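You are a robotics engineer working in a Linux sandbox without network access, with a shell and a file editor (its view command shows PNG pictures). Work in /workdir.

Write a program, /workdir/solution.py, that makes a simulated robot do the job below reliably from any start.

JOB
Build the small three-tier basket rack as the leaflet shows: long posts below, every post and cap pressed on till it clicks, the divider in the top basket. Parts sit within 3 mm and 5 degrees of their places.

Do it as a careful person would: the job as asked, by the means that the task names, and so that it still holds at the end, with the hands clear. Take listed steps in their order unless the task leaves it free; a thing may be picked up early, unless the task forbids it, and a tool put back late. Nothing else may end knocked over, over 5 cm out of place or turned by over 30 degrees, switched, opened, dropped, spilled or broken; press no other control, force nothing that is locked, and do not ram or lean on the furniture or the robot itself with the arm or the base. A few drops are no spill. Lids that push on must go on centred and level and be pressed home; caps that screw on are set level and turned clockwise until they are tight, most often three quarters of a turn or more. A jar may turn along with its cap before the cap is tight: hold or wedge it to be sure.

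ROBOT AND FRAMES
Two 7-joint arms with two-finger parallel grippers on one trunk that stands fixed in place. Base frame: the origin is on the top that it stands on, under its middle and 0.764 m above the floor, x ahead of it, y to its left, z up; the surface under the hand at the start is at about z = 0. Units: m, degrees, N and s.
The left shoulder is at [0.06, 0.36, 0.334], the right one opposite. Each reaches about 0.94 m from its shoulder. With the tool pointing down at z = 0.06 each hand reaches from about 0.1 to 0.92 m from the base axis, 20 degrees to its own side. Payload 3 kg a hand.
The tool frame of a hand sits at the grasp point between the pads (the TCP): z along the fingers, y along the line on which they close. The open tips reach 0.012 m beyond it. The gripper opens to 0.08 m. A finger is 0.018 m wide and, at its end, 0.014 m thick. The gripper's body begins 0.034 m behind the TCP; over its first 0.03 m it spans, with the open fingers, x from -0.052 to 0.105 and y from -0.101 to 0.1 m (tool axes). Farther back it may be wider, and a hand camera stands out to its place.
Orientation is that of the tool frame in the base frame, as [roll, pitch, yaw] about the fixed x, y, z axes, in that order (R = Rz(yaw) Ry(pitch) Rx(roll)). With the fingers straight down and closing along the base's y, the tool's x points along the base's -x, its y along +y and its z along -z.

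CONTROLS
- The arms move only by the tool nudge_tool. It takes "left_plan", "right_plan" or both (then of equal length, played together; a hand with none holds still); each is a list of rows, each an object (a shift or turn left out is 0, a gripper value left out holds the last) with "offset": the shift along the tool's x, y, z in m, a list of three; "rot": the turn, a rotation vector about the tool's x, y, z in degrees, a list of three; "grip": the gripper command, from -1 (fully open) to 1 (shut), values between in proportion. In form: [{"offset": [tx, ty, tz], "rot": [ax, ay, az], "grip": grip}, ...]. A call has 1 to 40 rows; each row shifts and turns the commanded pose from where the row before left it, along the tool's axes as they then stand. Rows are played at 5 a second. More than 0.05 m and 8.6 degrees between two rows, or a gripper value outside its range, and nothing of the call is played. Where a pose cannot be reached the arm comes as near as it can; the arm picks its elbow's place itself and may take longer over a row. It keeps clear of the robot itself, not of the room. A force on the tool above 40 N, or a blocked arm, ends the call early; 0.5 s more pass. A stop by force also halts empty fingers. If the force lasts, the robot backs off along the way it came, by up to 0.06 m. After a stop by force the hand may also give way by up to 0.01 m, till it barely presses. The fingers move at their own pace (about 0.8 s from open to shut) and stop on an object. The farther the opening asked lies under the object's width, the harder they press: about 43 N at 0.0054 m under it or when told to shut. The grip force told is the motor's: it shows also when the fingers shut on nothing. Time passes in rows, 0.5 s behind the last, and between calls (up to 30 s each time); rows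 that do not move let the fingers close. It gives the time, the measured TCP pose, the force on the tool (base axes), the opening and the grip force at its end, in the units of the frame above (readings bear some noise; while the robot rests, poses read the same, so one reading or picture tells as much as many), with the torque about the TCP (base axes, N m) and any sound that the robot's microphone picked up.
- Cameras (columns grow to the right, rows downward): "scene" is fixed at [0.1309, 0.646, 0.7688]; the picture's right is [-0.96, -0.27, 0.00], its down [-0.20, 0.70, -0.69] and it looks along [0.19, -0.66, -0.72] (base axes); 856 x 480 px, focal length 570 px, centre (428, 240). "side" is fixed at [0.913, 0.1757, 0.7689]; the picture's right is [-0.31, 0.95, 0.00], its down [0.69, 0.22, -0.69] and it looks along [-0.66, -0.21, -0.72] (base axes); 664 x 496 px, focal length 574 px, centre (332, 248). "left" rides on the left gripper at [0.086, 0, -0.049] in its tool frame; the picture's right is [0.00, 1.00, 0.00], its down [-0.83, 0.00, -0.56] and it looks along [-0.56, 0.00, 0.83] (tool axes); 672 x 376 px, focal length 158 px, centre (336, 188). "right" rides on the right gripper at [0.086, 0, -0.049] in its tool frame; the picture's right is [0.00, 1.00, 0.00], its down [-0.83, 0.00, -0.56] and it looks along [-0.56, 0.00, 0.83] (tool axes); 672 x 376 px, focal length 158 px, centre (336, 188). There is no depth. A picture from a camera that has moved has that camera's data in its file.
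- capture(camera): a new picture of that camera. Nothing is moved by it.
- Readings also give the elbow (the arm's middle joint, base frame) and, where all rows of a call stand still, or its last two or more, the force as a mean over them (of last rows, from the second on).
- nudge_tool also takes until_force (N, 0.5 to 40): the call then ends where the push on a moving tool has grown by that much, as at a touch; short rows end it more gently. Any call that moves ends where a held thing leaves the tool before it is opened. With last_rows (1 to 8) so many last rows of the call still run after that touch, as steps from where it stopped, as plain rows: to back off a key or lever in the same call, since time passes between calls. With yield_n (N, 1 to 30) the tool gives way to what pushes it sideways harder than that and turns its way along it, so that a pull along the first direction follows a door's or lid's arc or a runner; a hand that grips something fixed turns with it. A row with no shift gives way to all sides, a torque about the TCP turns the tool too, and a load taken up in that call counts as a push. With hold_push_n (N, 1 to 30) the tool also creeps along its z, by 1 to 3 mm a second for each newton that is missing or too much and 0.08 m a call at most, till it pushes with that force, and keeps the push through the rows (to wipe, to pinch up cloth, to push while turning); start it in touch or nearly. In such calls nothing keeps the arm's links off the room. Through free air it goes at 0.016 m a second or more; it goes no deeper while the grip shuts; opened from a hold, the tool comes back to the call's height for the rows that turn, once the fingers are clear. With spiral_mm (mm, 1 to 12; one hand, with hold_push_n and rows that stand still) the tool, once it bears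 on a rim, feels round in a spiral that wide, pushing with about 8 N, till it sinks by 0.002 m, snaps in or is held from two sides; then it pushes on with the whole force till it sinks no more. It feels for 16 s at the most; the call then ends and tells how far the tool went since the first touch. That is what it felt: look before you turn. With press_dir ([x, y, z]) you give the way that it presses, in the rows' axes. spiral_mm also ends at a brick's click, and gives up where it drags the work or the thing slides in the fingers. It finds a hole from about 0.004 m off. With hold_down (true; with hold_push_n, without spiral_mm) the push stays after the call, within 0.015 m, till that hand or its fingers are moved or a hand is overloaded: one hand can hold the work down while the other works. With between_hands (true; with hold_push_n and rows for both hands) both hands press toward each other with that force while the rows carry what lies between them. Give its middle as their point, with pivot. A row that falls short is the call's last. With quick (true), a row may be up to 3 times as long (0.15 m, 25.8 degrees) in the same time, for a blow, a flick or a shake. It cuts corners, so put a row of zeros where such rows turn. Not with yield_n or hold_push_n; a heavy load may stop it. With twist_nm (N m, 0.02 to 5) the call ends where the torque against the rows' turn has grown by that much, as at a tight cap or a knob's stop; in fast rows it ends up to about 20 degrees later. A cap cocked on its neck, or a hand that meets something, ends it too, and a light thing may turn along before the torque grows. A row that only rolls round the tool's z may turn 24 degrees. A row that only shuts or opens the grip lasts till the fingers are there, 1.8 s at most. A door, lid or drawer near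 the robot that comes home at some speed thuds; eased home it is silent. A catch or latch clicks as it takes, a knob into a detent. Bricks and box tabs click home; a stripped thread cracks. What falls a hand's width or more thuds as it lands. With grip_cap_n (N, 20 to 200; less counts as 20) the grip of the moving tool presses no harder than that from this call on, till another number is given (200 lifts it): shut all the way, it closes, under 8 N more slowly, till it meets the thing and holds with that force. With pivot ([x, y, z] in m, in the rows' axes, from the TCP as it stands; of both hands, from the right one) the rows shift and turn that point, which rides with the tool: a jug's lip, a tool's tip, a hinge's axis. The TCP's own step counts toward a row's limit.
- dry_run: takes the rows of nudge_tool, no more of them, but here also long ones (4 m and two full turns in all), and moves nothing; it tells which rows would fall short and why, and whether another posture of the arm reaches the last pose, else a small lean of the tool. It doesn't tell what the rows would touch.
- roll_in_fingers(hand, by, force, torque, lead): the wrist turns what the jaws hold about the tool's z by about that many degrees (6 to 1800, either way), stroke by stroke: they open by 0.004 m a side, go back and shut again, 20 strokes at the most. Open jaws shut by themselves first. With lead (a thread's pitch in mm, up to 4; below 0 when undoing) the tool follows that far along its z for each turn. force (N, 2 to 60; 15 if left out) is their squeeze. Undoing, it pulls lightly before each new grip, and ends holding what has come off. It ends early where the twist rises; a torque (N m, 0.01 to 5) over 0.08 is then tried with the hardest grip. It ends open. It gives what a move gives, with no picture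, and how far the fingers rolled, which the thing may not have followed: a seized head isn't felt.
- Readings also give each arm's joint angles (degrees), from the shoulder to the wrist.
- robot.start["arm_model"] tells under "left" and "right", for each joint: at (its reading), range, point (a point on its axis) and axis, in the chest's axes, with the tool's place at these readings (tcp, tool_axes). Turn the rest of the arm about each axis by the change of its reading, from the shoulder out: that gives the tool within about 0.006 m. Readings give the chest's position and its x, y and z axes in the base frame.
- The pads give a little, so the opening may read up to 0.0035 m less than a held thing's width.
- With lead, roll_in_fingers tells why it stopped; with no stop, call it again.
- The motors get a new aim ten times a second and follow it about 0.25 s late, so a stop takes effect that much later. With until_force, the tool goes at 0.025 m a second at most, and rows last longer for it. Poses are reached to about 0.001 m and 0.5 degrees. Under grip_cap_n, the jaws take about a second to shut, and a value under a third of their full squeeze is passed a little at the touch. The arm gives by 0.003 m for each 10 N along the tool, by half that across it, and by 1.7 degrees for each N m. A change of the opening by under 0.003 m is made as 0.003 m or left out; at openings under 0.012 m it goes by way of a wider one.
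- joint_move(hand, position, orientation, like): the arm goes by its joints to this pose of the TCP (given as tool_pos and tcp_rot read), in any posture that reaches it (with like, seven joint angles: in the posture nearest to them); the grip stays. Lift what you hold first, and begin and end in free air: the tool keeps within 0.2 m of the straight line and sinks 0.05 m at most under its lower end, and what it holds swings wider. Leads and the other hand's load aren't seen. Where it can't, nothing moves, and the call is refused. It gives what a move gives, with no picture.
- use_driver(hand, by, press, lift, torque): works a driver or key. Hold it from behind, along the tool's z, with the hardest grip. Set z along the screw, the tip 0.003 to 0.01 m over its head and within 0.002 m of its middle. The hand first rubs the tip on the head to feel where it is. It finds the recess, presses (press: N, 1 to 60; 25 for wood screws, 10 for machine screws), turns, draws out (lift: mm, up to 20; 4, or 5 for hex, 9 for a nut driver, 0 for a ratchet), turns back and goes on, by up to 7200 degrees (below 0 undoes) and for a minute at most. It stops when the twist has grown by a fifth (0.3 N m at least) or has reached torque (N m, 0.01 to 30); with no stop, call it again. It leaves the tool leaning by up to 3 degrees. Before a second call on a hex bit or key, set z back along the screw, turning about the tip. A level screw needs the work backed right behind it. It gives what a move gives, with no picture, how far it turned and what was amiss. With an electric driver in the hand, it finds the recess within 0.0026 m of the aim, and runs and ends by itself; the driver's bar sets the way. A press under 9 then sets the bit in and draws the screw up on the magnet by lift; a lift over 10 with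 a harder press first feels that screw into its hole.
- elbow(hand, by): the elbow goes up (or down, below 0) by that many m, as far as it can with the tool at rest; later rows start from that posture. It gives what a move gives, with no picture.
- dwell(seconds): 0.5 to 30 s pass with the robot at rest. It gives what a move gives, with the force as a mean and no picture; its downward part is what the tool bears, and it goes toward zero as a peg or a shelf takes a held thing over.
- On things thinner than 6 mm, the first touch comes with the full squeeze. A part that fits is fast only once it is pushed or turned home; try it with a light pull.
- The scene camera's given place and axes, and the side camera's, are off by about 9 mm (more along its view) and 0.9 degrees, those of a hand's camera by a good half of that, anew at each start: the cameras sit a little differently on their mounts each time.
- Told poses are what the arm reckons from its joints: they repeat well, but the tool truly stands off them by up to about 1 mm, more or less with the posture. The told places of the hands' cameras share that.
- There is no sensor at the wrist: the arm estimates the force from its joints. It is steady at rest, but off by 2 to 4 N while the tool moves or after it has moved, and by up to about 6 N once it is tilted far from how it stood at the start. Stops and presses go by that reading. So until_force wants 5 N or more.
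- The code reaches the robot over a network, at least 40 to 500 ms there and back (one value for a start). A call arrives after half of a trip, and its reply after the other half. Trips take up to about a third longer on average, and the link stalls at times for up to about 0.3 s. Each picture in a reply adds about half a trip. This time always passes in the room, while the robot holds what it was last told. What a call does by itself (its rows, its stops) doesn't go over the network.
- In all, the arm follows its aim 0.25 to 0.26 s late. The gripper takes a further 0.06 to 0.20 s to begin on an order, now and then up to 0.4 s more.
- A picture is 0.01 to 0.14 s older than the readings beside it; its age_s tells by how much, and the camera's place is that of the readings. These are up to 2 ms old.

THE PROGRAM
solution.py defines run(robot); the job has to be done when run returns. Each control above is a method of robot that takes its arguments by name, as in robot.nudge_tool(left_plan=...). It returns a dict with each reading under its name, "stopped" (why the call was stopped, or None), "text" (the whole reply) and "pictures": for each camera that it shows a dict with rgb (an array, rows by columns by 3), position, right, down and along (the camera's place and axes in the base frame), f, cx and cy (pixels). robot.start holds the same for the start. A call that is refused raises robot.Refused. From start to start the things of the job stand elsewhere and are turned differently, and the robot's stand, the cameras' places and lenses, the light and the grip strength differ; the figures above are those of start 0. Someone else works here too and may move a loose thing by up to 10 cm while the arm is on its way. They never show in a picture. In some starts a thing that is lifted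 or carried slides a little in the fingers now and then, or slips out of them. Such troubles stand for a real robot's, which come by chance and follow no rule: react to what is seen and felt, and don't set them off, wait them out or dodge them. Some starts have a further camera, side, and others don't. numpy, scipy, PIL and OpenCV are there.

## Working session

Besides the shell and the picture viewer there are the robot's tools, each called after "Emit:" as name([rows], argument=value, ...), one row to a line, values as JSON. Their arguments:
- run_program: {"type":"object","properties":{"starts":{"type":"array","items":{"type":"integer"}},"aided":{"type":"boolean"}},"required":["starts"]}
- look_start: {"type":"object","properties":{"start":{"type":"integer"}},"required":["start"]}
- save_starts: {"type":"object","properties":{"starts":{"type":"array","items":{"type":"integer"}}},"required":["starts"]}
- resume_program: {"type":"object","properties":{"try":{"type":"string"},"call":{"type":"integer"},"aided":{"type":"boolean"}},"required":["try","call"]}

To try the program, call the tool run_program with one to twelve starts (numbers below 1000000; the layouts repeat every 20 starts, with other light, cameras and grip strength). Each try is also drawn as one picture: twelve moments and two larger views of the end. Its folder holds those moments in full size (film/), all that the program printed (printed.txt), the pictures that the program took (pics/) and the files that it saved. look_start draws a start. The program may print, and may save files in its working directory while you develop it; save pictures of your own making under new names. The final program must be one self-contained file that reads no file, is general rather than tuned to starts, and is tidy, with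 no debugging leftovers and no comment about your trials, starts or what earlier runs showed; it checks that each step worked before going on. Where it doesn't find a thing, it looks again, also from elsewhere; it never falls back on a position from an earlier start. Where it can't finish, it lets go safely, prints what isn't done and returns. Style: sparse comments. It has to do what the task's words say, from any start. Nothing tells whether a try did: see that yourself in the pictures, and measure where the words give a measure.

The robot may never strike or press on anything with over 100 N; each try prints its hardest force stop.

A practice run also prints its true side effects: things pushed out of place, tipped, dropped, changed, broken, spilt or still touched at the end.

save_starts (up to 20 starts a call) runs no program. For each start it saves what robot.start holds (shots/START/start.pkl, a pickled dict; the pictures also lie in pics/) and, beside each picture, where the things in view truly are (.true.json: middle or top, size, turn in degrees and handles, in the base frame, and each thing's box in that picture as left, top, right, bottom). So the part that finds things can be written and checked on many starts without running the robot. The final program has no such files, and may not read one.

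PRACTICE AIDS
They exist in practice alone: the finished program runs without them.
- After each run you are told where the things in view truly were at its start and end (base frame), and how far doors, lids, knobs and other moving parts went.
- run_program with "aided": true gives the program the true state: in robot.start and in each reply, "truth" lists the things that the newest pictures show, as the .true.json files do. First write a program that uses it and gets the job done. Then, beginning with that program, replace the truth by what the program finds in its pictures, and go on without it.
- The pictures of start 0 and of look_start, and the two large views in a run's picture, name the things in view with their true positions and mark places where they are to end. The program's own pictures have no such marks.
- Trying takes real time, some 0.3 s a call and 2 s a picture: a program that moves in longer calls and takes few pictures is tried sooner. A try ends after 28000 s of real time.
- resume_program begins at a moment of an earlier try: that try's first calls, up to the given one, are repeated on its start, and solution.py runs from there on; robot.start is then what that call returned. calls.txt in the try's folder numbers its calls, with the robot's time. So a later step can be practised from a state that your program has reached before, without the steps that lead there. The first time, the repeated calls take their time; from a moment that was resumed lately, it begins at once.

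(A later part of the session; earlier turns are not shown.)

```bash
cd /workdir && cat src/a_model.py src/b_vision.py
```

```text
"""Builds the three-tier basket rack: posts, baskets, caps and divider, guided by the hand cameras."""
from collections import Counter, namedtuple
from itertools import product

import cv2
import numpy as np
from scipy import ndimage, optimize
from scipy.spatial import ConvexHull, cKDTree
from scipy.spatial.transform import Rotation

# Sizes of the parts (m). A basket's origin is the middle of its rim's top, x along its length;
# the others have theirs in the middle of their foot.
BOARD_Z = 0.009
RIM = (0.100, 0.068)
MOUTH = (0.0914, 0.0595, 0.0324)
CORNERS = [(x, y) for x in (-0.087, 0.087) for y in (-0.055, 0.055)]
BASKET_HEIGHT, FOOTED_HEIGHT, BOSS, FLOOR = 0.046, 0.051, 0.012, 0.0025
WALL_SLOPE, DIVIDER_HEIGHT = 11.0, 0.040
PEG, SPIGOT, PEG_RADIUS, CHAMFER = 0.012, 0.024, 0.0048, 0.0015
LENGTH = {'long post': 0.102, 'short post': 0.082, 'cap': 0.022, 'divider': 0.052}
RADIUS = {'long post': 0.008, 'short post': 0.008, 'cap': 0.0095}
ROUND = tuple(RADIUS)
KIT = {'footed basket': 1, 'basket': 2, 'long post': 4, 'short post': 4, 'cap': 4, 'divider': 1}
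UP = np.array([0.0, 0.0, 1.0])


class Trouble(Exception):
    """A step did not work out; the job looks again and goes on from what it finds."""


def turn(axis, degrees):
    return Rotation.from_euler(axis, degrees, degrees=True).as_matrix()


def pose(position=(0, 0, 0), rotation=np.eye(3)):
    T = np.eye(4)
    T[:3, :3], T[:3, 3] = rotation, position
    return T


def inverse(T):
    return np.linalg.inv(T)


def apply(T, points):
    return np.asarray(points) @ T[:3, :3].T + T[:3, 3]


def shifted(T, by):
    return pose(T[:3, 3] + by, T[:3, :3])


def raised(T, by):
    return shifted(T, UP * by)


def difference(A, B):
    """Shift and rotation vector (rad) that take B to A."""
    return np.r_[A[:3, 3] - B[:3, 3], Rotation.from_matrix(A[:3, :3] @ B[:3, :3].T).as_rotvec()]


def displaced(T, step):
    return pose(T[:3, 3] + step[:3], Rotation.from_rotvec(step[3:]).as_matrix() @ T[:3, :3])


def lean(T):
    return np.degrees(np.arccos(np.clip(T[2, 2], -1, 1)))


def heading(T):
    return np.degrees(np.arctan2(T[1, 0], T[0, 0]))


def unit(v):
    return v / (np.linalg.norm(v, axis=-1, keepdims=True) + 1e-12)


def pointing(yaw, pitch=0.0, roll=0.0):
    """Tool axes: fingers down, then leant about the closing line (pitch) and across it (roll)."""
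    return turn('z', yaw) @ turn('y', pitch) @ turn('x', roll) @ np.diag([-1.0, 1.0, -1.0])


def upright(tool, up=UP):
    """A frame at the tool with z along up and y along the closing line."""
    x = unit(np.cross(tool[:3, 1], up))
    return pose(tool[:3, 3], np.array([x, np.cross(up, x), up]).T)


class Solid:
    """A convex piece: its faces, and points along its edges with the two faces that meet there."""

    def __init__(self, vertices, spacing=0.002):
        vertices = np.asarray(vertices, float)
        hull = ConvexHull(vertices)
        self.vertices = vertices[hull.vertices]
        self.faces = hull.equations[np.unique(hull.equations.round(5), axis=0, return_index=True)[1]]
        self.centre = (vertices.min(0) + vertices.max(0)) / 2
        self.radius = np.linalg.norm(vertices - self.centre, axis=1).max()
        rows = []
        for i, (corners, others) in enumerate(zip(hull.simplices, hull.neighbors)):
            for k, j in enumerate(others):
                first, second = hull.equations[i, :3], hull.equations[j, :3]
                if j > i and first @ second < 0.9999:
                    a, b = vertices[np.delete(corners, k)]
                    rows += [np.r_[p, step, first, second] for p, step in along(a, b, spacing)]
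        self.edges = np.array(rows).reshape(-1, 4, 3)

    def entry(self, eye, rays):
        """How far along each ray it is entered (in ray lengths); inf for a miss."""
        out = np.full(len(rays), np.inf)
        near = np.linalg.norm(np.cross(unit(rays), self.centre - eye), axis=1) < self.radius
        if near.any():
            rate = rays[near] @ self.faces[:, :3].T
            t = -(self.faces[:, :3] @ eye + self.faces[:, 3]) / np.where(abs(rate) < 1e-12, 1e-12, rate)
            enter, leave = np.where(rate < 0, t, 0).max(1), np.where(rate >= 0, t, np.inf).min(1)
            out[near] = np.where(enter < leave, enter, np.inf)
        return out


def along(a, b, spacing):
    n = int(np.ceil(np.linalg.norm(b - a) / spacing))
    return [(a + (b - a) * (i + 0.5) / n, (b - a) / n) for i in range(n)]


def lathe(profile, x=0.0, y=0.0, sides=32):
    angles = np.arange(sides) * 2 * np.pi / sides
    return [(x + r * np.cos(a), y + r * np.sin(a), z) for r, z in profile for a in angles]


def octagon(a, b, cut, z):
    half = [(a, b - cut), (a - cut, b), (cut - a, b), (-a, b - cut)]
    return [(s * x, s * y, z) for s in (1, -1) for x, y in half]


def box(low, high):
    return [(x, y, z) for x in (low[0], high[0]) for y in (low[1], high[1]) for z in (low[2], high[2])]


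def pin(z, top, x=0.0, y=0.0):
    return Solid(lathe([(PEG_RADIUS, z), (PEG_RADIUS, top - 0.0015), (PEG_RADIUS - 0.0012, top)], x, y))


class Shape:
    def __init__(self, kind):
        self.pink = 'basket' in kind
        self.creases = np.zeros((0, 3, 3))
        if self.pink:
            rim = [(0.0101, 0.0), (0.0126, -0.002), (0.0126, -0.0072)]
            self.solids = [Solid([p for c in CORNERS for p in lathe(rim, *c)], 0.003),
                           Solid(octagon(0.0945, 0.0622, 0.0338, -0.002)
                                 + octagon(0.0857, 0.0537, 0.027, -0.0454), 0.004)]
            if kind == 'footed basket':
                self.solids += [pin(0, PEG, *c) for c in CORNERS]
            mouth = np.array(octagon(*MOUTH, 0.0))
            self.creases = np.array([(*e, UP) for a, b in zip(mouth, np.roll(mouth, -1, 0))
                                     for e in along(a, b, 0.003)[1:-1]])
            self.height = FOOTED_HEIGHT if kind == 'footed basket' else BASKET_HEIGHT
        elif kind == 'cap':
            dome = [(RADIUS[kind] * np.cos(a), 0.0140 + 0.008 * np.sin(a)) for a in np.radians([0, 20, 40, 60, 80])]
            self.solids = [Solid(lathe([(RADIUS[kind], 0)] + dome, sides=24))]
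        elif kind == 'divider':
            plate, tab = [(0.049, 0), (0.056, DIVIDER_HEIGHT)], [(0.017, DIVIDER_HEIGHT), (0.013, LENGTH[kind])]
            self.solids = [Solid([(s * x, y, z) for x, z in outline for s in (-1, 1) for y in (-0.0015, 0.0015)])
                           for outline in (plate, tab)]
        else:
            radius, shoulder = RADIUS[kind], LENGTH[kind] - SPIGOT
            barrel = lathe([(radius - 0.0008, 0), (radius, 0.0008), (radius, shoulder)])
            self.solids = [Solid(barrel), pin(shoulder, LENGTH[kind])]
        self.vertices = np.vstack([s.vertices for s in self.solids])
        skin = np.vstack([s.edges[:, 0] for s in self.solids] + [self.creases[:, 0], self.vertices])
        self.skin = skin[np.unique((skin / 0.004).round(), axis=0, return_index=True)[1]]


SHAPES = {kind: Shape(kind) for kind in KIT}


class Part:
    def __init__(self, kind, T):
        self.kind, self.shape, self.T = kind, SHAPES[kind], T
        self.clicked, self.presses, self.cleared_at, self.sightings = False, 0, None, []

    @property
    def middle(self):
        return apply(self.T, (self.shape.vertices.min(0) + self.shape.vertices.max(0)) / 2)

    @property
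    def fallen(self):
        return not self.shape.pink and lean(self.T) > (25 if self.kind in ROUND else 60)

    @property
    def hulls(self):
        return [apply(self.T, solid.vertices) for solid in self.shape.solids]

    @property
    def span(self):
        z = apply(self.T, self.shape.vertices)[:, 2]
        return z.min(), z.max()

    def covers(self, points):
        """Whether the points lie over or under this basket."""
        return self.shape.pink & (abs(apply(inverse(self.T), points)[..., :2]) < RIM).all(-1)

    def contains(self, point):
        return self.shape.pink and self.shape.solids[1].entry(apply(inverse(self.T), point), UP[None])[0] == 0


HAND = [((-0.020, -0.101, -0.060), (0.020, 0.101, -0.034)), ((-0.033, -0.104, -0.130), (0.033, 0.104, -0.058)),
        ((-0.053, -0.018, -0.086), (-0.025, 0.018, -0.043)), ((0.064, -0.022, -0.105), (0.114, 0.022, -0.046)),
        ((0.025, -0.008, -0.102), (0.070, 0.008, -0.068)), ((-0.045, -0.090, -0.160), (0.045, 0.045, -0.100))]
HAND_CORNERS = np.vstack([box(*b) for b in HAND])
TIPS = np.array(box((-0.0095, 0, -0.007), (0.0095, 0, 0.012)))


def finger_boxes(opening):
    h = opening / 2
    one = [((-0.0095, h, -0.007), (0.0095, h + 0.0145, 0.012)), ((-0.010, h + 0.009, -0.015), (0.010, h + 0.021, -0.007)),
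           ((-0.013, h + 0.011, -0.036), (0.013, h + 0.027, -0.015))]
    return one + [((a[0], -b[1], a[2]), (b[0], -a[1], b[2])) for a, b in one]


CAMERA = pose((0.086, 0, -0.049), turn('y', -34.2) @ turn('z', 90))
PALM_EDGE = (0.021, 0, -0.033)
SWELL = 0.5
SWINGS = (0, -6, 6, -12, 12, -20, 20, -32, 32, -45, 45, -60, 60)
HOLD_DOUBT = {'long post': (0.4, 0.5, 0.2, 0.3, 1, 0.01), 'short post': (0.4, 0.5, 0.2, 0.3, 1, 0.01),
              'cap': (0.2, 0.3, 1, 0.3, 1, 0.01), 'basket': (3, 1.5, 2, 3, 3, 1), 'divider': (1, 0.7, 1.5, 0.5, 3, 0.5),
              'sideways': (1, 0.3, 1.5, 0.3, 3, 0.01)}


class Camera:
    """What is learnt about a hand camera: its true seat on the mount, and the board's colour in it."""

    def __init__(self):
        self.seat = np.eye(4)
        self.wood = (0.6, 0.26)


class View:
    def __init__(self, picture, camera, opening):
        u, _, vt = np.linalg.svd(np.array([picture['right'], picture['down'], picture['along']]).T)
        self.told = pose(picture['position'], u @ vt)
        self.tool = self.told @ inverse(CAMERA)
        self.camera = camera
        self.f, self.centre = picture['f'], np.array([picture['cx'], picture['cy']]) - 0.5
        self.rgb = picture['rgb'].astype(np.float32)
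        logs = np.log(cv2.GaussianBlur(self.rgb, (0, 0), 0.6) + 3)
        self.warm, self.red = logs[..., 0] - logs[..., 2], logs[..., 0] - logs[..., 1]
        self.fingers = np.array([box(*b) for b in finger_boxes(opening)]).reshape(2, -1, 3)
        self.grade()

    @property
    def T(self):
        return self.told @ self.camera.seat

    def grade(self):
        """Rates each pixel as basket pink, as white plastic, as wood and as free of the hand."""
        warm, red = self.warm - self.camera.wood[0], self.red - self.camera.wood[1]
        self.pink = np.clip((red - warm / 2 - 0.22) / 0.3, 0, 1)
        self.solid_pink = cv2.morphologyEx(self.pink, cv2.MORPH_CLOSE, np.ones((5, 5)))
        self.white = np.clip((-warm - 0.12) / 0.26, 0, 1) * np.clip(1 - self.pink * 2, 0, 1)
        self.white *= np.clip((self.rgb.mean(2) - 25) / 20, 0, 1) * np.clip((warm + 1.0) / 0.15, 0, 1)
        self.wood = np.exp(-(warm / 0.22) ** 4 - ((red - warm / 2) / 0.1) ** 4)
        self.free = self.uncovered([apply(self.tool, finger) for finger in self.fingers])
        self.free[int(self.project(apply(self.tool, PALM_EDGE))[0][1]):] = 0

    def uncovered(self, hulls, margin=1):
        mask = np.ones(self.warm.shape, np.float32)
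        for hull in hulls:
            pixels, local = self.project(hull)
            pixels = pixels[local[:, 2] > 0.01]
            if len(pixels):
                cv2.fillConvexPoly(mask, cv2.convexHull(pixels.round().astype(np.int32)), 0)
        return cv2.erode(mask, np.ones((3, 3)), iterations=margin)

    def project(self, points):
        local = apply(inverse(self.T), points)
        depth = local[..., 2]
        pixels = local[..., :2] / np.maximum(depth, 1e-3)[..., None] * self.f + self.centre
        return np.where(depth[..., None] > 0.01, pixels, -999.0), local

    @staticmethod
    def read(image, pixels, method=cv2.INTER_LINEAR):
        pixels = np.clip(pixels, -999, 9999).astype(np.float32)
        return cv2.remap(image, pixels[..., 0], pixels[..., 1], method)


def outline(view, part, scene):
    """The part's edges that the view should show: points, tangent-plane normals, weights, crease flags."""
    eye = apply(inverse(part.T), view.T[:3, 3])
    rows = []
    for index, solid in enumerate(part.shape.solids):
        point, step, first, second = solid.edges.transpose(1, 0, 2)
        a, b = ((point - eye) * first).sum(1), ((point - eye) * second).sum(1)
        normal = unit(first * abs(b)[:, None] + second * abs(a)[:, None])
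        rows.append(np.c_[point, step, normal, np.full(len(a), index)][a * b < 0])
    point, step, facing = part.shape.creases.transpose(1, 0, 2)
    shows = (unit(eye - point) * facing).sum(1) > 0.25
    rows.append(np.c_[point, step, unit(np.cross(step, point - eye)), np.full(len(step), -1)][shows])
    rows = np.vstack(rows)
    owner, points, normals = rows[:, 9], apply(part.T, rows[:, :3]), rows[:, 6:9] @ part.T[:3, :3].T
    rays = points - view.T[:3, 3]
    reach = np.linalg.norm(rays, axis=1)
    weights = np.linalg.norm(np.cross(rows[:, 3:6] @ part.T[:3, :3].T, unit(rays)), axis=1) / reach * view.f
    keep = view.read(view.free, view.project(points)[0][None])[0] > 0.9
    beside, middle = rays + normals * (2.0 * reach / view.f)[:, None], part.middle
    for other in [part] + [p for p in scene if p is not part]:
        local = inverse(other.T)
        eye = apply(local, view.T[:3, 3])
        if other is not part and other.contains(middle):
            ways = beside @ local[:3, :3].T
            crossing = eye[:2] - ways[:, :2] * eye[2] / ways[:, 2:]
            keep &= (eye[2] + ways[:, 2] > 0) | (abs(crossing) < MOUTH[:2]).all(1)
            continue
        for index, solid in enumerate(other.shape.solids):
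            test = keep & (owner != index) & ((owner >= 0) | (index > 1)) if other is part else keep
            entry = solid.entry(eye, beside[test] @ local[:3, :3].T)
            blends = (other.shape.pink == part.shape.pink) & (owner[test] >= 0)
            keep[np.flatnonzero(test)[entry < np.where(blends, np.inf, 1.0)]] = False
    return points[keep], normals[keep], np.minimum(weights[keep], 3.0) / 3.0, owner[keep] < 0


class Edges:
    """A part's edges in one view, each with the place where the picture shows it."""

    def __init__(self, view, part, scene, reach):
        self.view, self.part, self.swell = view, part, 0.0
        points, normals, self.expected, crease = outline(view, part, scene)
        self.points, self.outer = apply(inverse(part.T), points), ~crease
        self.normal = unit((normals @ view.T[:3, :3])[:, :2])
        self.found, self.weight = view.project(points)[0], np.zeros(len(points))
        if not len(points):
            return
        steps = np.arange(-reach - 2, reach + 2.01, 0.5)
        line = self.found[:, None] + self.normal[:, None] * steps[:, None]
        tangent = (self.normal[:, ::-1] * (1, -1))[:, None]
        colour = sum(view.read(view.rgb, line + tangent * k, cv2.INTER_CUBIC) for k in (-0.8, 0, 0.8)) / 3
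        match = view.read(view.pink if part.shape.pink else view.white, line)
        inside, outside = match[:, :-8], match[:, 8:]
        # A change of brightness alone may be shading, so it counts for little at an outline.
        own = unit(colour[:, :-8])
        change = colour[:, 6:-2] - colour[:, 2:-6]
        change -= np.where(crease, 0.0, 0.75)[:, None, None] * own * (change * own).sum(2, keepdims=True)
        strength = np.linalg.norm(change, axis=2) * 100 / (colour[:, 4:-4].mean(2) + 30)
        gate = np.clip(inside * 2, 0, 1) * np.clip(0.35 + 1.5 * (inside - outside), 0, 1)
        gate[crease] = np.minimum(inside, outside)[crease]
        peak = (strength[:, 1:-1] >= strength[:, :-2]) & (strength[:, 1:-1] > strength[:, 2:])
        sure = (gate * strength ** 2 / (strength ** 2 + 8.0 ** 2))[:, 1:-1] * peak
        best = (sure * np.exp(-0.5 * (steps[5:-5] / reach) ** 2)).argmax(1)
        i = np.arange(len(best))
        a, b, c = (strength[i, best + k] for k in range(3))
        offset = steps[best + 5] + np.clip(0.25 * (a - c) / np.minimum(a - 2 * b + c, -1e-6), -0.25, 0.25)
        self.found = self.found + self.normal * offset[:, None]
        self.weight = self.expected * sure[i, best] * np.where(crease, 0.6, 1.0)

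    def errors(self):
        """Pixel errors, the edge points, and the errors' gradients by those points."""
        points = apply(self.part.T, self.points)
        pixels, local = self.view.project(points)
        depth = np.maximum(local[:, 2:], 0.01)
        gradient = np.c_[self.normal, -(self.normal * local[:, :2]).sum(1, keepdims=True) / depth] * self.view.f / depth
        return ((pixels - self.found) * self.normal).sum(1), points, gradient @ self.view.T[:3, :3].T


class Body:
    """Parts that move as one in a fit, with the doubt in their pose (mm and degrees, about the given frame)."""

    def __init__(self, parts, doubt, frame=None, shown=None):
        self.parts, self.shown = parts, parts if shown is None else shown
        self.start = self.T = pose(parts[0].middle) if frame is None else frame
        scale = np.r_[np.full(3, 1e-3), np.full(3, np.pi / 180)] * doubt
        self.stiffness = np.kron(np.eye(2), self.T[:3, :3]).T / scale[:, None]

    def move(self, step):
        moved = displaced(self.T, step)
        for part in self.parts:
            part.T = moved @ inverse(self.T) @ part.T
        self.T = moved


def fit(bodies, views, scene, reaches=(5, 3, 2, 2), cameras=()):
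    """Moves the bodies (and reseats the cameras) till their edges lie on those in the views."""
    size = 6 * (len(bodies) + len(cameras))
    seat_stiffness = np.diag(1 / np.array([0.006, 0.006, 0.012, 0.012, 0.012, 0.012]))
    for reach in reaches:
        edges = [(i, Edges(v, p, scene, reach)) for i, b in enumerate(bodies) for p in b.shown for v in views]
        for width in (0.6 * reach, 0.35 * reach, 0.2 * reach):
            H, g = np.zeros((size, size)), np.zeros(size)
            priors = [(b.stiffness, difference(b.T, b.start)) for b in bodies]
            priors += [(seat_stiffness, difference(c.seat, np.eye(4))) for c in cameras]
            for i, (stiffness, strain) in enumerate(priors):
                H[6 * i:6 * i + 6, 6 * i:6 * i + 6] = stiffness.T @ stiffness
                g[6 * i:6 * i + 6] = stiffness.T @ stiffness @ strain
            for i, e in edges:
                error, points, gradient = e.errors()
                J = np.zeros((len(error), size))
                J[:, 6 * i:6 * i + 6] = np.c_[gradient, np.cross(points - bodies[i].T[:3, 3], gradient)]
                if e.view.camera in cameras:
                    k, axes = 6 * (len(bodies) + cameras.index(e.view.camera)), e.view.told[:3, :3]
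                    J[:, k:k + 6] = -np.c_[gradient @ axes, np.cross(points - e.view.T[:3, 3], gradient) @ axes]
                weight = e.weight / (1 + ((error + e.swell * e.outer) / width) ** 2) / (0.22 * reach) ** 2
                # Blur swells an outline by an amount that depends on its background; that is fitted out.
                outer = weight * e.outer
                firmness, pull = outer.sum() + SWELL ** -2, J.T @ outer
                e.swell = -(outer @ error) / firmness
                H += J.T @ (J * weight[:, None]) - np.outer(pull, pull) / firmness
                g += J.T @ (error * weight) + pull * e.swell
            step = -np.linalg.solve(H, g)
            for i, body in enumerate(bodies):
                body.move(step[6 * i:6 * i + 6])
            for i, camera in enumerate(cameras, len(bodies)):
                camera.seat = displaced(camera.seat, step[6 * i:6 * i + 6])


def support(parts, views, scene):
    """How much of the parts' outline the views confirm, and how much they should show (in 3 px lengths)."""
    seen = expected = 0.0
    for e in (Edges(view, part, scene, 2) for part in parts for view in views):
        good = np.clip(2.2 * e.weight, 0, e.expected) * np.exp(-(e.errors()[0] / 1.1) ** 4)
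        seen, expected = seen + good[e.outer].sum(), expected + e.expected[e.outer].sum()
    return seen, expected


def share(parts, views, scene):
    seen, expected = support(parts, views, scene)
    return seen / (expected + 2.0)


def absent(parts, views, scene, least=0.35):
    """Whether the views should show the parts, and do not."""
    seen, expected = support(parts, views, scene)
    return seen < least * (expected - 7)


def slide(view, post):
    """How far a held post has slid down, if at all: its shoulder, in the hand's shadow, ends in a step to light."""
    front = unit(apply(inverse(post.T), view.T[:3, 3]) * (1, 1, 0)) * RADIUS[post.kind]
    shifts = np.arange(-0.012, 0.006, 0.0001)
    heights = (LENGTH[post.kind] - SPIGOT - CHAMFER + shifts)[:, None] * UP
    lines = np.array([turn('z', yaw) @ front + heights for yaw in range(-15, 16, 5)])
    light = np.log(view.read(view.rgb.mean(2), view.project(apply(post.T, lines))[0], cv2.INTER_CUBIC).mean(0) + 20)
    step = -ndimage.gaussian_filter1d(light, 5, order=1)
    shift = shifts[step.argmax()]
    return shift if step.max() > 0.002 and shift < -0.0015 else 0.0


def fit_held(view, part, scene):
    """Measures a part in the fingers, where it may have slid or swung."""
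    start, best = inverse(view.tool) @ part.T, (-1.0, part.T)
    sideways = not part.shape.pink and start[2, 2] > (-0.8 if part.kind in ROUND else -0.4)
    doubt, wide = HOLD_DOUBT['sideways' if sideways else part.kind], [(8, 5, 3, 2)] * 2
    tries, handicap, enough, least = [(0, wide)], 0.04, 0.8, 0
    if part.shape.pink:
        tries, handicap, enough, least = [(0, [(5, 3, 2)] * 2)] + [(swing, wide) for swing in SWINGS], 0.08, 0.55, 65
    elif 'post' in part.kind and sideways:
        tries = [(swing, wide) for swing in SWINGS if abs(swing) < 40]
    elif 'post' in part.kind:
        start, tries = start @ pose(UP * slide(view, part)), [(0, wide[:1])]
    for swing, rounds in tries:
        part.T = view.tool @ pose(rotation=turn('y', swing)) @ start
        for reaches in rounds:
            frame = view.tool if abs(start[1, 2]) > 0.9 else upright(view.tool, part.T[:3, 2])
            fit([Body([part], doubt, frame)], [view], scene, reaches)
        seen, expected = support([part], [view], scene)
        best = max(best, (seen / (max(expected, least) + 2) - handicap * bool(swing), part.T), key=lambda b: b[0])
        if best[0] > enough and not swing:
            break
    part.T = best[1]
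```

```bash
cd /workdir && cat src/c_find.py src/d_arm.py
```

```text
CELL = 0.002
GRID = np.stack(np.meshgrid(np.arange(0.08, 0.7, CELL), np.arange(-0.6, 0.6, CELL), [0.0], indexing='ij'), -1)[:, :, 0]
COARSE = GRID[::2, ::2]


def section(views, cells, layers, masks, doubt=0.1):
    """A map of the cells: the mean of the layers over the views that see each, the nearer counting more."""
    total, weights = 0.0, doubt
    for view, layer, mask in zip(views, layers, masks):
        pixels, local = view.project(cells)
        weight = view.read(mask, pixels) * 0.1 / (0.04 + (local ** 2).sum(-1))
        total, weights = total + weight * view.read(layer, pixels), weights + weight
    return (total / weights).astype(np.float32)


def unhidden(views, parts):
    hulls = [hull for part in parts for hull in part.hulls]
    return [view.free * view.uncovered(hulls) for view in views]


def learn_wood(camera, views):
    """Takes the commonest warm colour in front of the robot for the board's."""
    samples = []
    for view in views:
        pixels = view.project(GRID[40:220:2, 100:-100:2] + UP * BOARD_Z)[0]
        warm, red, free = (view.read(image, pixels) for image in (view.warm, view.red, view.free))
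        samples.append(np.c_[warm.ravel(), red.ravel()][((free > 0.9) & (red - warm / 2 < 0.12)).ravel()])
    samples = np.vstack(samples)
    camera.wood = np.median(samples[samples[:, 0] > np.percentile(samples[:, 0], 80) - 0.25], 0).tolist()
    for view in views:
        view.grade()


class Board:
    def __init__(self, views):
        wood = section(views, GRID + UP * BOARD_Z, [v.wood for v in views], [v.free * (1 - v.pink) for v in views])
        wood = ndimage.binary_opening(wood > 0.5)
        labels, count = ndimage.label(ndimage.binary_dilation(wood, iterations=2))
        labels *= wood
        sizes = np.bincount(labels.ravel())[1:]
        if not count or sizes.max() * CELL ** 2 < 0.04:
            raise Trouble('the board is not in sight')
        cells = GRID[labels == sizes.argmax() + 1][:, :2].astype(np.float32)
        middle, size, angle = cv2.minAreaRect(cells)
        quarters = round(angle / 90)
        self.T = pose((*middle, BOARD_Z), turn('z', angle - 90 * quarters))
        self.half = np.roll(size, quarters) / 2
        steps = np.linspace(-1, 1, 15)
        self.top = apply(self.T, [(x * self.half[0], y * self.half[1], 0) for x in steps for y in steps])
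        self.leaflet = self.behind(0.01, 25, 0)

    def margin(self, points):
        """How far the points lie inside its edges."""
        return (self.half - abs(apply(inverse(self.T), points)[..., :2])).min(-1)

    def behind(self, gap, slope, skew):
        """A plane that leans back from beyond the far edge; its x axis points away from the robot."""
        return self.T @ pose((self.half[0] + gap, 0, -BOARD_Z), turn('z', skew) @ turn('y', slope))

    def find_leaflet(self, views, masks):
        """Its plane is the one on which the views agree about the printed pictures."""
        sheet = np.stack(np.meshgrid(0.0, np.arange(-0.2, 0.2, 0.003), np.arange(0.02, 0.24, 0.003)), -1)[:, 0]

        def discord(setting):
            pixels = [v.project(apply(self.behind(*setting), sheet))[0] for v in views]
            seen = np.array([View.read(mask, p) for mask, p in zip(masks, pixels)])
            pink = np.array([View.read(v.pink, p) for v, p in zip(views, pixels)]) * seen
            return 1 - (pink * (pink.sum(0) - pink)).sum() / ((pink ** 2 * (seen.sum(0) - seen)).sum() + 1e-6)

        rough = min(product(np.arange(0.0, 0.08, 0.008), range(15, 41, 5), [0]), key=discord)
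        simplex = rough + np.vstack([np.zeros(3), np.diag([0.006, 3, 2])])
        best = optimize.minimize(discord, rough, method='Nelder-Mead',
                                 options={'initial_simplex': simplex, 'xatol': 0.1, 'fatol': 1e-3})
        if best.fun < 0.3:
            self.leaflet = self.behind(*best.x)

    def ground(self, points):
        """The height of the board or the table under the points."""
        return np.where(self.margin(points) > -0.002, BOARD_Z, 0.0)

    def headroom(self, points):
        """Distances from the ground, and from the leaflet and whatever may stand behind and beside the board."""
        x, y, z = np.moveaxis(apply(inverse(self.T), points), -1, 0)
        clutter = np.maximum(np.minimum(self.half[0] - x, self.half[1] - abs(y)) + 0.045, z - 0.06)
        ends = (self.half[1] + 0.1 - abs(y)) * 0.87 + z * 0.5
        around = np.minimum.reduce([clutter, ends, -apply(inverse(self.leaflet), points)[..., 0]])
        return points[..., 2] - self.ground(points), np.maximum(around, z - 0.36)


def basket_spots(views, z):
    """Poses at which a pink rim seems to lie at height z, the likeliest first."""
    pink = section(views, COARSE + UP * z, [v.solid_pink for v in views], [v.free for v in views])
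    offsets = np.stack(np.meshgrid(*[np.arange(-36, 37) * 2 * CELL] * 2, indexing='ij'), -1)
    yaws, scores = np.arange(0, 180, 3), []
    for yaw in yaws:
        outside = (abs(offsets @ turn('z', yaw)[:2, :2]) - RIM).max(-1)
        rim, around = (outside < 0) & (outside > -0.02), (outside > 0.002) & (outside < 0.018)
        scores.append(cv2.filter2D(pink ** 2, -1, rim / rim.sum() - around / around.sum()))
    best, which, spots = np.max(scores, 0), np.argmax(scores, 0), []
    while best.max() > 0.3 and len(spots) < 6:
        cell = np.unravel_index(best.argmax(), best.shape)
        spots.append(pose(COARSE[cell] + UP * z, turn('z', yaws[which[cell]])))
        best[np.linalg.norm(COARSE - COARSE[cell], axis=-1) < 0.12] = 0
    return spots


def standing(kind, T):
    """A basket that stands level on the board, about at that pose."""
    return Part(kind, pose((*T[:2, 3], BOARD_Z + SHAPES[kind].height), turn('z', heading(T))))


def resting(*parts):
    """A body for parts that lie on a level top: free to slide, and to turn unless that changes nothing."""
    spin = 0.01 if parts[0].kind in ROUND and lean(parts[0].T) < 5 else 5
    return Body(parts, (5, 5, 0.5, 0.01, 0.01, spin))


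def nearest(views, point, count):
    sees = [v for v in views if v.read(v.free, v.project(np.array([[point]]))[0])[0, 0] > 0.9]
    return sorted(sees, key=lambda v: np.linalg.norm(v.T[:3, 3] - point))[:count]


def white_spots(views, board, hidden_by):
    """Round and slim white patches just over the board: (place, heading, slim)."""
    masks = [mask * (1 - v.pink) * cv2.erode(1 - v.uncovered([board.top]), np.ones((7, 7)))
             for v, mask in zip(views, unhidden(views, hidden_by))]
    white = section(views, GRID + UP * (BOARD_Z + 0.008), [v.white for v in views], masks)
    offsets = np.stack(np.meshgrid(*[np.arange(-24, 25) * CELL] * 2, indexing='ij'), -1)

    def contrast(core, around):
        return cv2.filter2D(white, -1, core / core.sum() - around / around.sum())

    radius, yaws = np.linalg.norm(offsets, axis=-1), np.arange(0, 180, 7.5)
    blobs = contrast(radius < 0.007, (radius > 0.012) & (radius < 0.02))[None]
    bars = [abs(offsets @ turn('z', yaw)[:2, :2]).transpose(2, 0, 1) for yaw in yaws]
    bars = np.array([contrast((u < 0.045) & (v < 0.004), (u < 0.045) & (v > 0.011) & (v < 0.018)) for u, v in bars])
    spots = []
    for scores, least, spacing in ((blobs, 0.18, 7), (bars, 0.25, 21)):
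        best = scores.max(0)
        for i, j in zip(*np.nonzero((best == ndimage.maximum_filter(best, spacing)) & (best > least))):
            spots.append((GRID[i, j] + UP * BOARD_Z, yaws[scores[:, i, j].argmax()], scores is bars))
    return spots


def overlap(a, b):
    """Whether two parts would take up much of the same room."""
    gaps = cKDTree(apply(a.T, a.shape.skin)).query(apply(b.T, b.shape.skin))[0]
    return (gaps < 0.005).mean() > 0.3


def adrift(part):
    """A body for a part that may lie in any way."""
    return Body([part], (5, 5, 5, 8, 8, 0.01 if part.kind in ROUND else 8), pose(part.middle, part.T[:3, :3]))


def merit(part, body, views, scene, reaches):
    """Fits the part, and tells by how much the views bear it out; below 0 if they do not."""
    close = nearest(views, part.middle, 8)
    fit([body(part)], close, scene, reaches)
    seen, expected = support([part], close, scene)
    return seen - 0.42 * (expected + 10)


def find_standing(views, board, scene, wanted):
    """Tries each wanted kind upright at each white spot, and keeps what the views bear out best."""
    found, wanted = [], [kind for kind in wanted if kind != 'basket']
    spots = white_spots(views, board, [p for p in scene if not p.shape.pink]) if wanted else []
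    tried = [Part(kind, pose(spot, turn('z', yaw))) for spot, yaw, slim in spots
             for kind in sorted(set(wanted)) if slim == (kind == 'divider')]
    for rating, part in sorted(((merit(p, resting, views, scene, (4, 2)), p) for p in tried), key=lambda r: -r[0]):
        if rating > 0 and part.kind in wanted and not any(overlap(other, part) for other in found):
            found.append(part)
            wanted.remove(part.kind)
    return found


def unexplained(views, board, scene, pink):
    """Rates the space over the board by how well the views bear out a further part of that colour in each cell."""
    if pink:
        layers, masks = [4 * v.solid_pink - 3 for v in views], unhidden(views, scene)
    else:
        backdrop = [board.top] + [hull for p in scene if p.shape.pink for hull in p.hulls]
        layers = [v.white - 3 * v.wood - 0.5 * v.pink for v in views]
        masks = [mask * cv2.erode(1 - v.uncovered(backdrop, 0), np.ones((5, 5)))
                 for v, mask in zip(views, unhidden(views, [p for p in scene if not p.shape.pink]))]
    layers = [cv2.dilate(layer, np.ones((3, 3))) for layer in layers]
    heights = np.arange(0, 0.33, 2 * CELL)
    space = np.stack([section(views, COARSE + UP * z, layers, masks, 2.0) for z in heights], -1)
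    for basket in [p for p in scene if pink and p.shape.pink]:
        space[basket.covers(COARSE)[..., None] & (heights < basket.span[1] - 0.005)] -= 0.5
    return np.where(board.margin(COARSE)[..., None] > -0.08, space, -1)


def likely_poses(kind, space, most_lean):
    """Distinct poses at which the part would fill well rated cells, found by climbing from many random ones."""
    rng, cells = np.random.default_rng(0), np.argwhere(space > 0.7 * max(space.max(), 0.3))
    if not len(cells):
        return []
    middle = Part(kind, np.eye(4)).middle
    probes = rng.permutation(SHAPES[kind].skin)[:80] - middle
    probes -= np.clip(probes, -0.002, 0.002)

    def rate(places, turns):
        points = places[:, None] + probes @ turns.transpose(0, 2, 1) - COARSE[0, 0]
        rating = ndimage.map_coordinates(space, points.transpose(2, 0, 1) / (2 * CELL), order=1, cval=-1).mean(1)
        return rating - (turns[:, 2, 2] < np.cos(np.radians(most_lean)))

    turns = Rotation.from_euler('zyz', rng.random((20000, 3)) * (360, most_lean, 360), degrees=True).as_matrix()
    places = COARSE[0, 0] + rng.choice(cells, len(turns)) * 2 * CELL - (turns @ rng.choice(probes, len(turns))[..., None])[..., 0]
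    rating = rate(places, turns)
    for step in np.geomspace(1, 0.05, 150):
        best = np.argsort(-rating)[:400]
        places, turns, rating = places[best], turns[best], rating[best]
        moved = places + rng.normal(size=places.shape) * 0.008 * step
        turned = Rotation.from_rotvec(rng.normal(size=places.shape) * 0.15 * step).as_matrix() @ turns
        new = rate(moved, turned)
        better = new > rating
        places[better], turns[better], rating[better] = moved[better], turned[better], new[better]
    poses = []
    for i in np.argsort(-rating):
        T = pose(places[i] - turns[i] @ middle, turns[i])
        if rating[i] > 0.03 and len(poses) < 6 and all(apart(kind, T, other) > 0.015 for other in poses):
            poses.append(T)
    return poses


def apart(kind, A, B):
    """How far a part's corners lie from each other in the two poses, its symmetries aside."""
    corners = np.outer([0, LENGTH[kind]], UP) if kind in ROUND else SHAPES[kind].vertices
    return min(np.linalg.norm(apply(A @ pose(rotation=turn('z', yaw)), corners) - apply(B, corners), axis=1).max()
               for yaw in (0, 180))


def find_fallen(views, board, scene, wanted):
    """Finds wanted parts in whatever way they lie."""
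    found, wanted = [], list(wanted)
    for pink in (True, False):
        while kinds := sorted({kind for kind in wanted if (kind == 'basket') == pink}):
            known = scene + found
            space = unexplained(views, board, known, pink)
            tried = [Part(kind, T) for kind in kinds for most_lean in ((12, 30, 60, 100) if pink else [180])
                     for T in likely_poses(kind, space, most_lean)]
            tried += [Part(p.kind, p.T @ pose(UP * (LENGTH[p.kind] - SPIGOT), turn('x', 180)))
                      for p in tried if 'post' in p.kind]
            rated = [(merit(p, adrift, views, known, (8, 8, 5, 3, 2) if pink else (5, 3, 2)), p) for p in tried]
            rated = [(rating, p) for rating, p in rated
                     if rating > 0 and p.span[0] > board.ground(p.middle) - 0.006 and not any(overlap(q, p) for q in known)]
            if not rated:
                break
            found.append(max(rated, key=lambda r: r[0])[1])
            wanted.remove(found[-1].kind)
    return found


def hole(cap, view):
    """How plainly the view shows the hole in a cap's foot; below 0 if it should and does not."""
    if unit(cap.T[:3, 3] - view.T[:3, 3]) @ cap.T[:3, 2] < 0.3:
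        return 0.0
    pixels = view.project(apply(cap.T, [[(0, 0, 0)] + lathe([(0.0075, 0)], sides=8)]))[0]
    light = np.log(view.read(view.rgb, pixels)[0].mean(1) + 10)
    return np.clip(np.median(light[1:]) - light[0], 0, 0.6) - 0.2


def right_way_up(cap, views, scene):
    """A cap looks much the same standing, lying and resting on its dome, so all are tried."""
    ways = [np.eye(3), turn('y', 180)] + [turn('z', yaw) @ turn('y', tilt) for tilt in (90, 135) for yaw in range(0, 360, 45)]
    tried = [Part('cap', pose(cap.middle - axes[:, 2] * LENGTH['cap'] / 2, axes)) for axes in ways]
    others = [p for p in scene if p is not cap]
    ratings = np.array([merit(p, adrift, views, others, (3, 2)) for p in tried])
    ratings += [12 * sum(hole(p, view) for view in views) for p in tried]
    ratings[0] *= 1.1
    cap.T = tried[ratings.argmax()].T


def bed(part, views, scene):
    """Sets a part onto the board, the table or a basket's floor, and squares it if it lies about so."""
    axis = part.T[:3, 2 if part.kind in ROUND else abs(part.T[2, :3]).argmax()]
    square = unit(axis * (1, 1, 0)) if part.kind in ROUND and lean(part.T) > 45 else UP * np.sign(axis[2])
    swing = Rotation.align_vectors([square], [axis])[0].as_matrix()
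    level = Part(part.kind, pose(part.middle, swing) @ pose(-part.middle) @ part.T)
    floors = [BOARD_Z, 0.0] + [p.span[0] + FLOOR for p in scene if p is not part and p.covers(part.middle)]
    for T in (raised(way.T, z - way.span[0]) for way in (level, part) for z in floors):
        if apart(part.kind, T, part.T) < 0.0035:
            part.T = T
            return fit([resting(part)], nearest(views, part.middle, 8), scene, (3, 2))

class Arm:
    def __init__(self, link, name):
        self.link, self.name = link, name
        self.side = 1 if name == 'left' else -1
        self.camera = Camera()
        start = link.reply
        model = start['arm_model'][name]
        chest = pose(start['chest position'], np.array(start['chest axes']).T)
        self.zero, self.range = np.array(model['at']), np.array(model['range'])
        # The robot stops short of a straight elbow.
        self.range[3, 0] = 24
        self.points, self.axes = apply(chest, model['point']), unit(np.array(model['axis']) @ chest[:3, :3].T)
        self.tip = chest @ pose(model['tcp'], np.array(model['tool_axes']).T)
        self.bias = np.zeros(3)
        self.aim = self.T

    def reading(self, key):
        return self.link.reply[f'{self.name}_{key}']

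    @property
    def T(self):
        return pose(self.bias + self.reading('tool_pos'), turn('xyz', self.reading('tcp_rot')))

    @property
    def joints(self):
        return np.array(self.reading('joint angles'))

    @property
    def opening(self):
        return self.reading('gripper_width')

    @property
    def push(self):
        return self.reading('ft_force')[2]

    def forward(self, q):
        """Joint points, joint axes and tool poses for many postures at once."""
        R, p = np.tile(np.eye(3), (len(q), 1, 1)), np.zeros((len(q), 3))
        points, axes = [], []
        for point, axis, angle in zip(self.points, self.axes, np.radians(q - self.zero).T):
            points.append(R @ point + p)
            axes.append(R @ axis)
            R = R @ Rotation.from_rotvec(angle[:, None] * axis).as_matrix()
            p = points[-1] - R @ point
        return np.stack(points, 1), np.stack(axes, 1), R @ self.tip[:3, 3] + p, R @ self.tip[:3, :3]

    def solve(self, poses, seed=None):
        """Elbow-up postures for many tool poses, the joints' points and axes, and the room (degrees) to the stops."""
        poses = np.asarray(poses)
        q = np.tile([0.0, -10.0, 0.0, 135.0, 0.0, 55.0, 0.0], (len(poses), 1))
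        outward = poses[:, :3, 3] - 0.2 * poses[:, :3, 2] - self.points[0]
        bearing = np.degrees(np.arctan2(outward[:, 1], outward[:, 0]))
        q[:, 0], q[:, 2] = -self.side * 0.75 * bearing, -self.side * 0.25 * bearing
        yaw = np.degrees(np.arctan2(-poses[:, 0, 1], poses[:, 1, 1]))
        middle = self.range[6].mean()
        q[:, 6] = (self.side * (yaw - bearing) - middle + 180) % 360 - 180 + middle
        if seed is not None:
            q[:] = seed
        for _ in range(12):
            points, axes, p, R = self.forward(q)
            error = np.c_[poses[:, :3, 3] - p,
                          0.3 * Rotation.from_matrix(poses[:, :3, :3] @ R.transpose(0, 2, 1)).as_rotvec()]
            J = np.concatenate([np.cross(axes, p[:, None] - points), 0.3 * axes], 2)
            step = J @ np.linalg.solve(J.transpose(0, 2, 1) @ J + 1e-4 * np.eye(6), error[..., None])
            q += np.clip(np.degrees(step[..., 0]), -20, 20)
        room = np.minimum(q - self.range[:, 0], self.range[:, 1] - q).min(1)
        return q, points, axes, np.where(np.linalg.norm(error, axis=1) < 0.002, room, -90.0)

    def balls(self, joints, axes):
        """The middles of balls that cover the wrist and the forearm, whose end juts out to the inner side."""
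        wrist, back, inward = joints[:, 4], joints[:, 3] - joints[:, 4], -self.side * axes[:, 5]
        heel = joints[:, 6] + axes[:, 6] * ((wrist - joints[:, 6]) * axes[:, 6]).sum(1, keepdims=True)
        forearm = [(0, 0), (0, 0.04), (0, 0.08), (0.18, 0.065), (0.18, 0.02), (0.36, 0.035), (0.55, 0), (0.75, 0), (1, 0)]
        return np.stack([wrist + back * s + inward * d for s, d in forearm]
                        + [(wrist + heel) / 2, heel, (heel + joints[:, 6]) / 2, joints[:, 6]], 1)

    def skin(self, T):
        """Points on the hand, the wrist and the forearm, with the tool at T."""
        ball = np.array(lathe([(0.06 * np.cos(a), 0.06 * np.sin(a)) for a in np.linspace(-1.3, 1.3, 7)], sides=14))
        hand = np.vstack([Solid(box(*b), 0.01).edges[:, 0] for b in HAND + finger_boxes(self.opening)])
        return np.vstack([apply(T, hand)] + [ball + middle for middle in self.balls(*self.solve([T])[1:3])[0]])

    def between(self, A, B):
        """Tool poses from A to B, turning about the vertical the way that the wrist allows."""
        twist = Rotation.from_matrix(B[:3, :3] @ A[:3, :3].T).as_quat()
        yaw = (np.degrees(2 * np.arctan2(twist[2], twist[3])) + 180) % 360 - 180
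        if abs(yaw) > 20:
            q = self.solve([A, B])[0]
            wanted = self.side * (q[1] - q[0]) @ np.array([-1, 0, -1, 0, 0, 0, 1])
            yaw += 360 * round((wanted - yaw) / 360)
        rest = Rotation.from_matrix(turn('z', -yaw) @ B[:3, :3] @ A[:3, :3].T).as_rotvec()
        shift = B[:3, 3] - A[:3, 3]
        n = int(max(np.linalg.norm(shift) / 0.035, (abs(yaw) + np.degrees(np.linalg.norm(rest))) / 8)) + 1
        return [pose(A[:3, 3] + shift * s, turn('z', yaw * s) @ Rotation.from_rotvec(rest * s).as_matrix() @ A[:3, :3])
                for s in np.arange(1, n + 1) / n]

    def rows(self, poses):
        rows = []
        for A, B in zip([self.aim] + poses, poses):
            step = inverse(A) @ B
            rows.append({'offset': step[:3, 3].tolist(),
                         'rot': Rotation.from_matrix(step[:3, :3]).as_rotvec(degrees=True).tolist()})
        return rows

    def play(self, poses, opening=None, **options):
        """Runs through the poses; False where the arm was stopped."""
        start = self.aim
        for i in range(0, len(poses), 40):
            rows = self.rows(poses[i:i + 40])
            if opening is not None:
                rows[0]['grip'] = float(np.clip(1 - opening / 0.04, -1, 1))
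            reply = self.link.call('nudge_tool', **{f'{self.name}_plan': rows}, **options)
            self.aim = poses[i:i + 40][-1]
            if 'leant on' in reply['text'] and poses[-1][2, 3] <= start[2, 3]:
                self.aim = self.T
                raise Trouble(f'the {self.name} arm touched something')
            if reply['stopped']:
                self.aim = self.T
                return False
        return True

    def line(self, goal, step=0.035, **options):
        error = difference(goal, self.aim)
        n = int(max(np.linalg.norm(error[:3]) / step, np.degrees(np.linalg.norm(error[3:])) / 8)) + 1
        return self.play([displaced(self.aim, error * s) for s in np.arange(1, n + 1) / n], **options)

    def move(self, goal, **options):
        """Moves straight through free air, and goes back if it cannot get there."""
        start = self.T
        for _ in range(2):
            if not self.play(self.between(self.aim, goal) + [goal], **options):
                raise Trouble(f'{self.name} arm: {self.link.reply["stopped"]}')
            error = difference(goal, self.T)
            miss = max(np.linalg.norm(error[:3]), 0.15 * np.linalg.norm(error[3:]))
            if miss > 0.003:
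                self.aim = self.T
            if miss < 0.003 or miss < 0.015 and self.line(goal):
                return
            self.take_posture(self.solve([self.T])[0][0])
        self.play(self.between(self.aim, start))
        self.aim = self.T
        raise Trouble(f'the {self.name} arm falls short')

    def cross(self, goal, **options):
        """A long move, in stages; the elbow wanders on the way and is brought back after each."""
        poses = self.between(self.aim, goal)
        changes = abs(np.diff(self.solve([self.aim] + poses)[0][:, :6], axis=0)).max(1)
        effort = np.cumsum(np.clip(changes / 40, 1 / 14, 0.5))
        for end in np.linspace(0, effort[-1], int(effort[-1]) + 2)[1:]:
            self.move(poses[np.searchsorted(effort, end)], **options)
            self.take_posture(self.solve([self.T])[0][0])

    def take_posture(self, joints):
        """Swings the elbow to where the plans expect it, if the robot finds a way there."""
        if abs(joints - self.joints).max() > 8:
            try:
                reply = self.link.call('joint_move', hand=self.name, position=list(self.reading('tool_pos')),
                                       orientation=list(self.reading('tcp_rot')), like=list(map(float, joints)))
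            except self.link.robot.Refused:
                return
            self.aim = self.T
            if reply['stopped']:
                raise Trouble(f'{self.name} arm: {reply["stopped"]}')

    def steer(self, goal, within):
        """Steers to the goal, making up for the joints' friction; False if the hand meets something."""
        free = self.push
        for gain in (1.0, 1.0, 0.8, 0.6, 0.8, 0.6, 0.8):
            error = difference(goal, self.T)
            if np.linalg.norm(error * (1, 1, 0.4, 0.05, 0.05, 0.05)) < within:
                break
            if not self.line(displaced(self.aim, error * gain), step=0.015) or self.push > free + 8:
                return False
        if np.linalg.norm(difference(goal, self.T)[:3]) > 0.004:
            raise Trouble(f'the {self.name} arm falls short')
        return True

    def settle(self, goal, within):
        if not self.steer(goal, within):
            raise Trouble(f'the {self.name} hand met something')

    def sink(self, depth, force, step=0.004):
        """Goes straight down till it meets that force; False if it does."""
        return self.line(raised(self.aim, -depth), step=step, until_force=force)

    def descend(self, z):
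        """Goes straight down to that height; False if something is in the way, felt twice."""
        return self.sink(self.aim[2, 3] - z, 9) or self.sink(self.aim[2, 3] - z, 6, step=0.002)

    def rise(self, height, step=0.012):
        goal = raised(self.aim, height)
        if not any(self.line(goal, step=step) for _ in range(3)):
            raise Trouble(f'the {self.name} hand is caught')

    def ease(self):
        """Takes the push off without leaving the spot."""
        self.line(displaced(self.aim, difference(self.T, self.aim) * 0.9), step=0.02)

    def press(self, most, travel):
        """Pushes straight down, harder and harder, till there is a click; False if none comes."""
        start, clicks = self.T, self.link.clicks
        while self.link.clicks == clicks and self.push < most and self.T[2, 3] > start[2, 3] - travel:
            # The arm gives sideways under load, which would tip the rack.
            steady = displaced(self.aim, difference(start, self.T) * (1, 1, 0, 1, 1, 1))
            if not self.line(raised(steady, -0.0014 if self.push < most - 8 else -0.0008)):
                break
        return self.link.clicks > clicks

    def grip(self, opening, most=200):
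        return self.play([self.aim], opening, grip_cap_n=most)

    def look(self):
        """Takes a picture, and from then on reckons the tool's place as the camera does."""
        view = View(self.link.robot.capture(camera=self.name)['pictures'][self.name], self.camera, self.opening)
        change = view.tool[:3, 3] - self.T[:3, 3]
        self.bias, self.aim = self.bias + change, shifted(self.aim, change)
        return view


class Link:
    """The robot, its latest readings, and the clicks it has heard."""

    def __init__(self, robot):
        self.robot, self.reply, self.clicks = robot, robot.start, 0

    def call(self, control, **arguments):
        self.reply = getattr(self.robot, control)(**arguments)
        self.clicks += any(line.startswith('heard') and ('snap' in line or 'click' in line)
                           for line in self.reply['text'].splitlines())
        return self.reply
```

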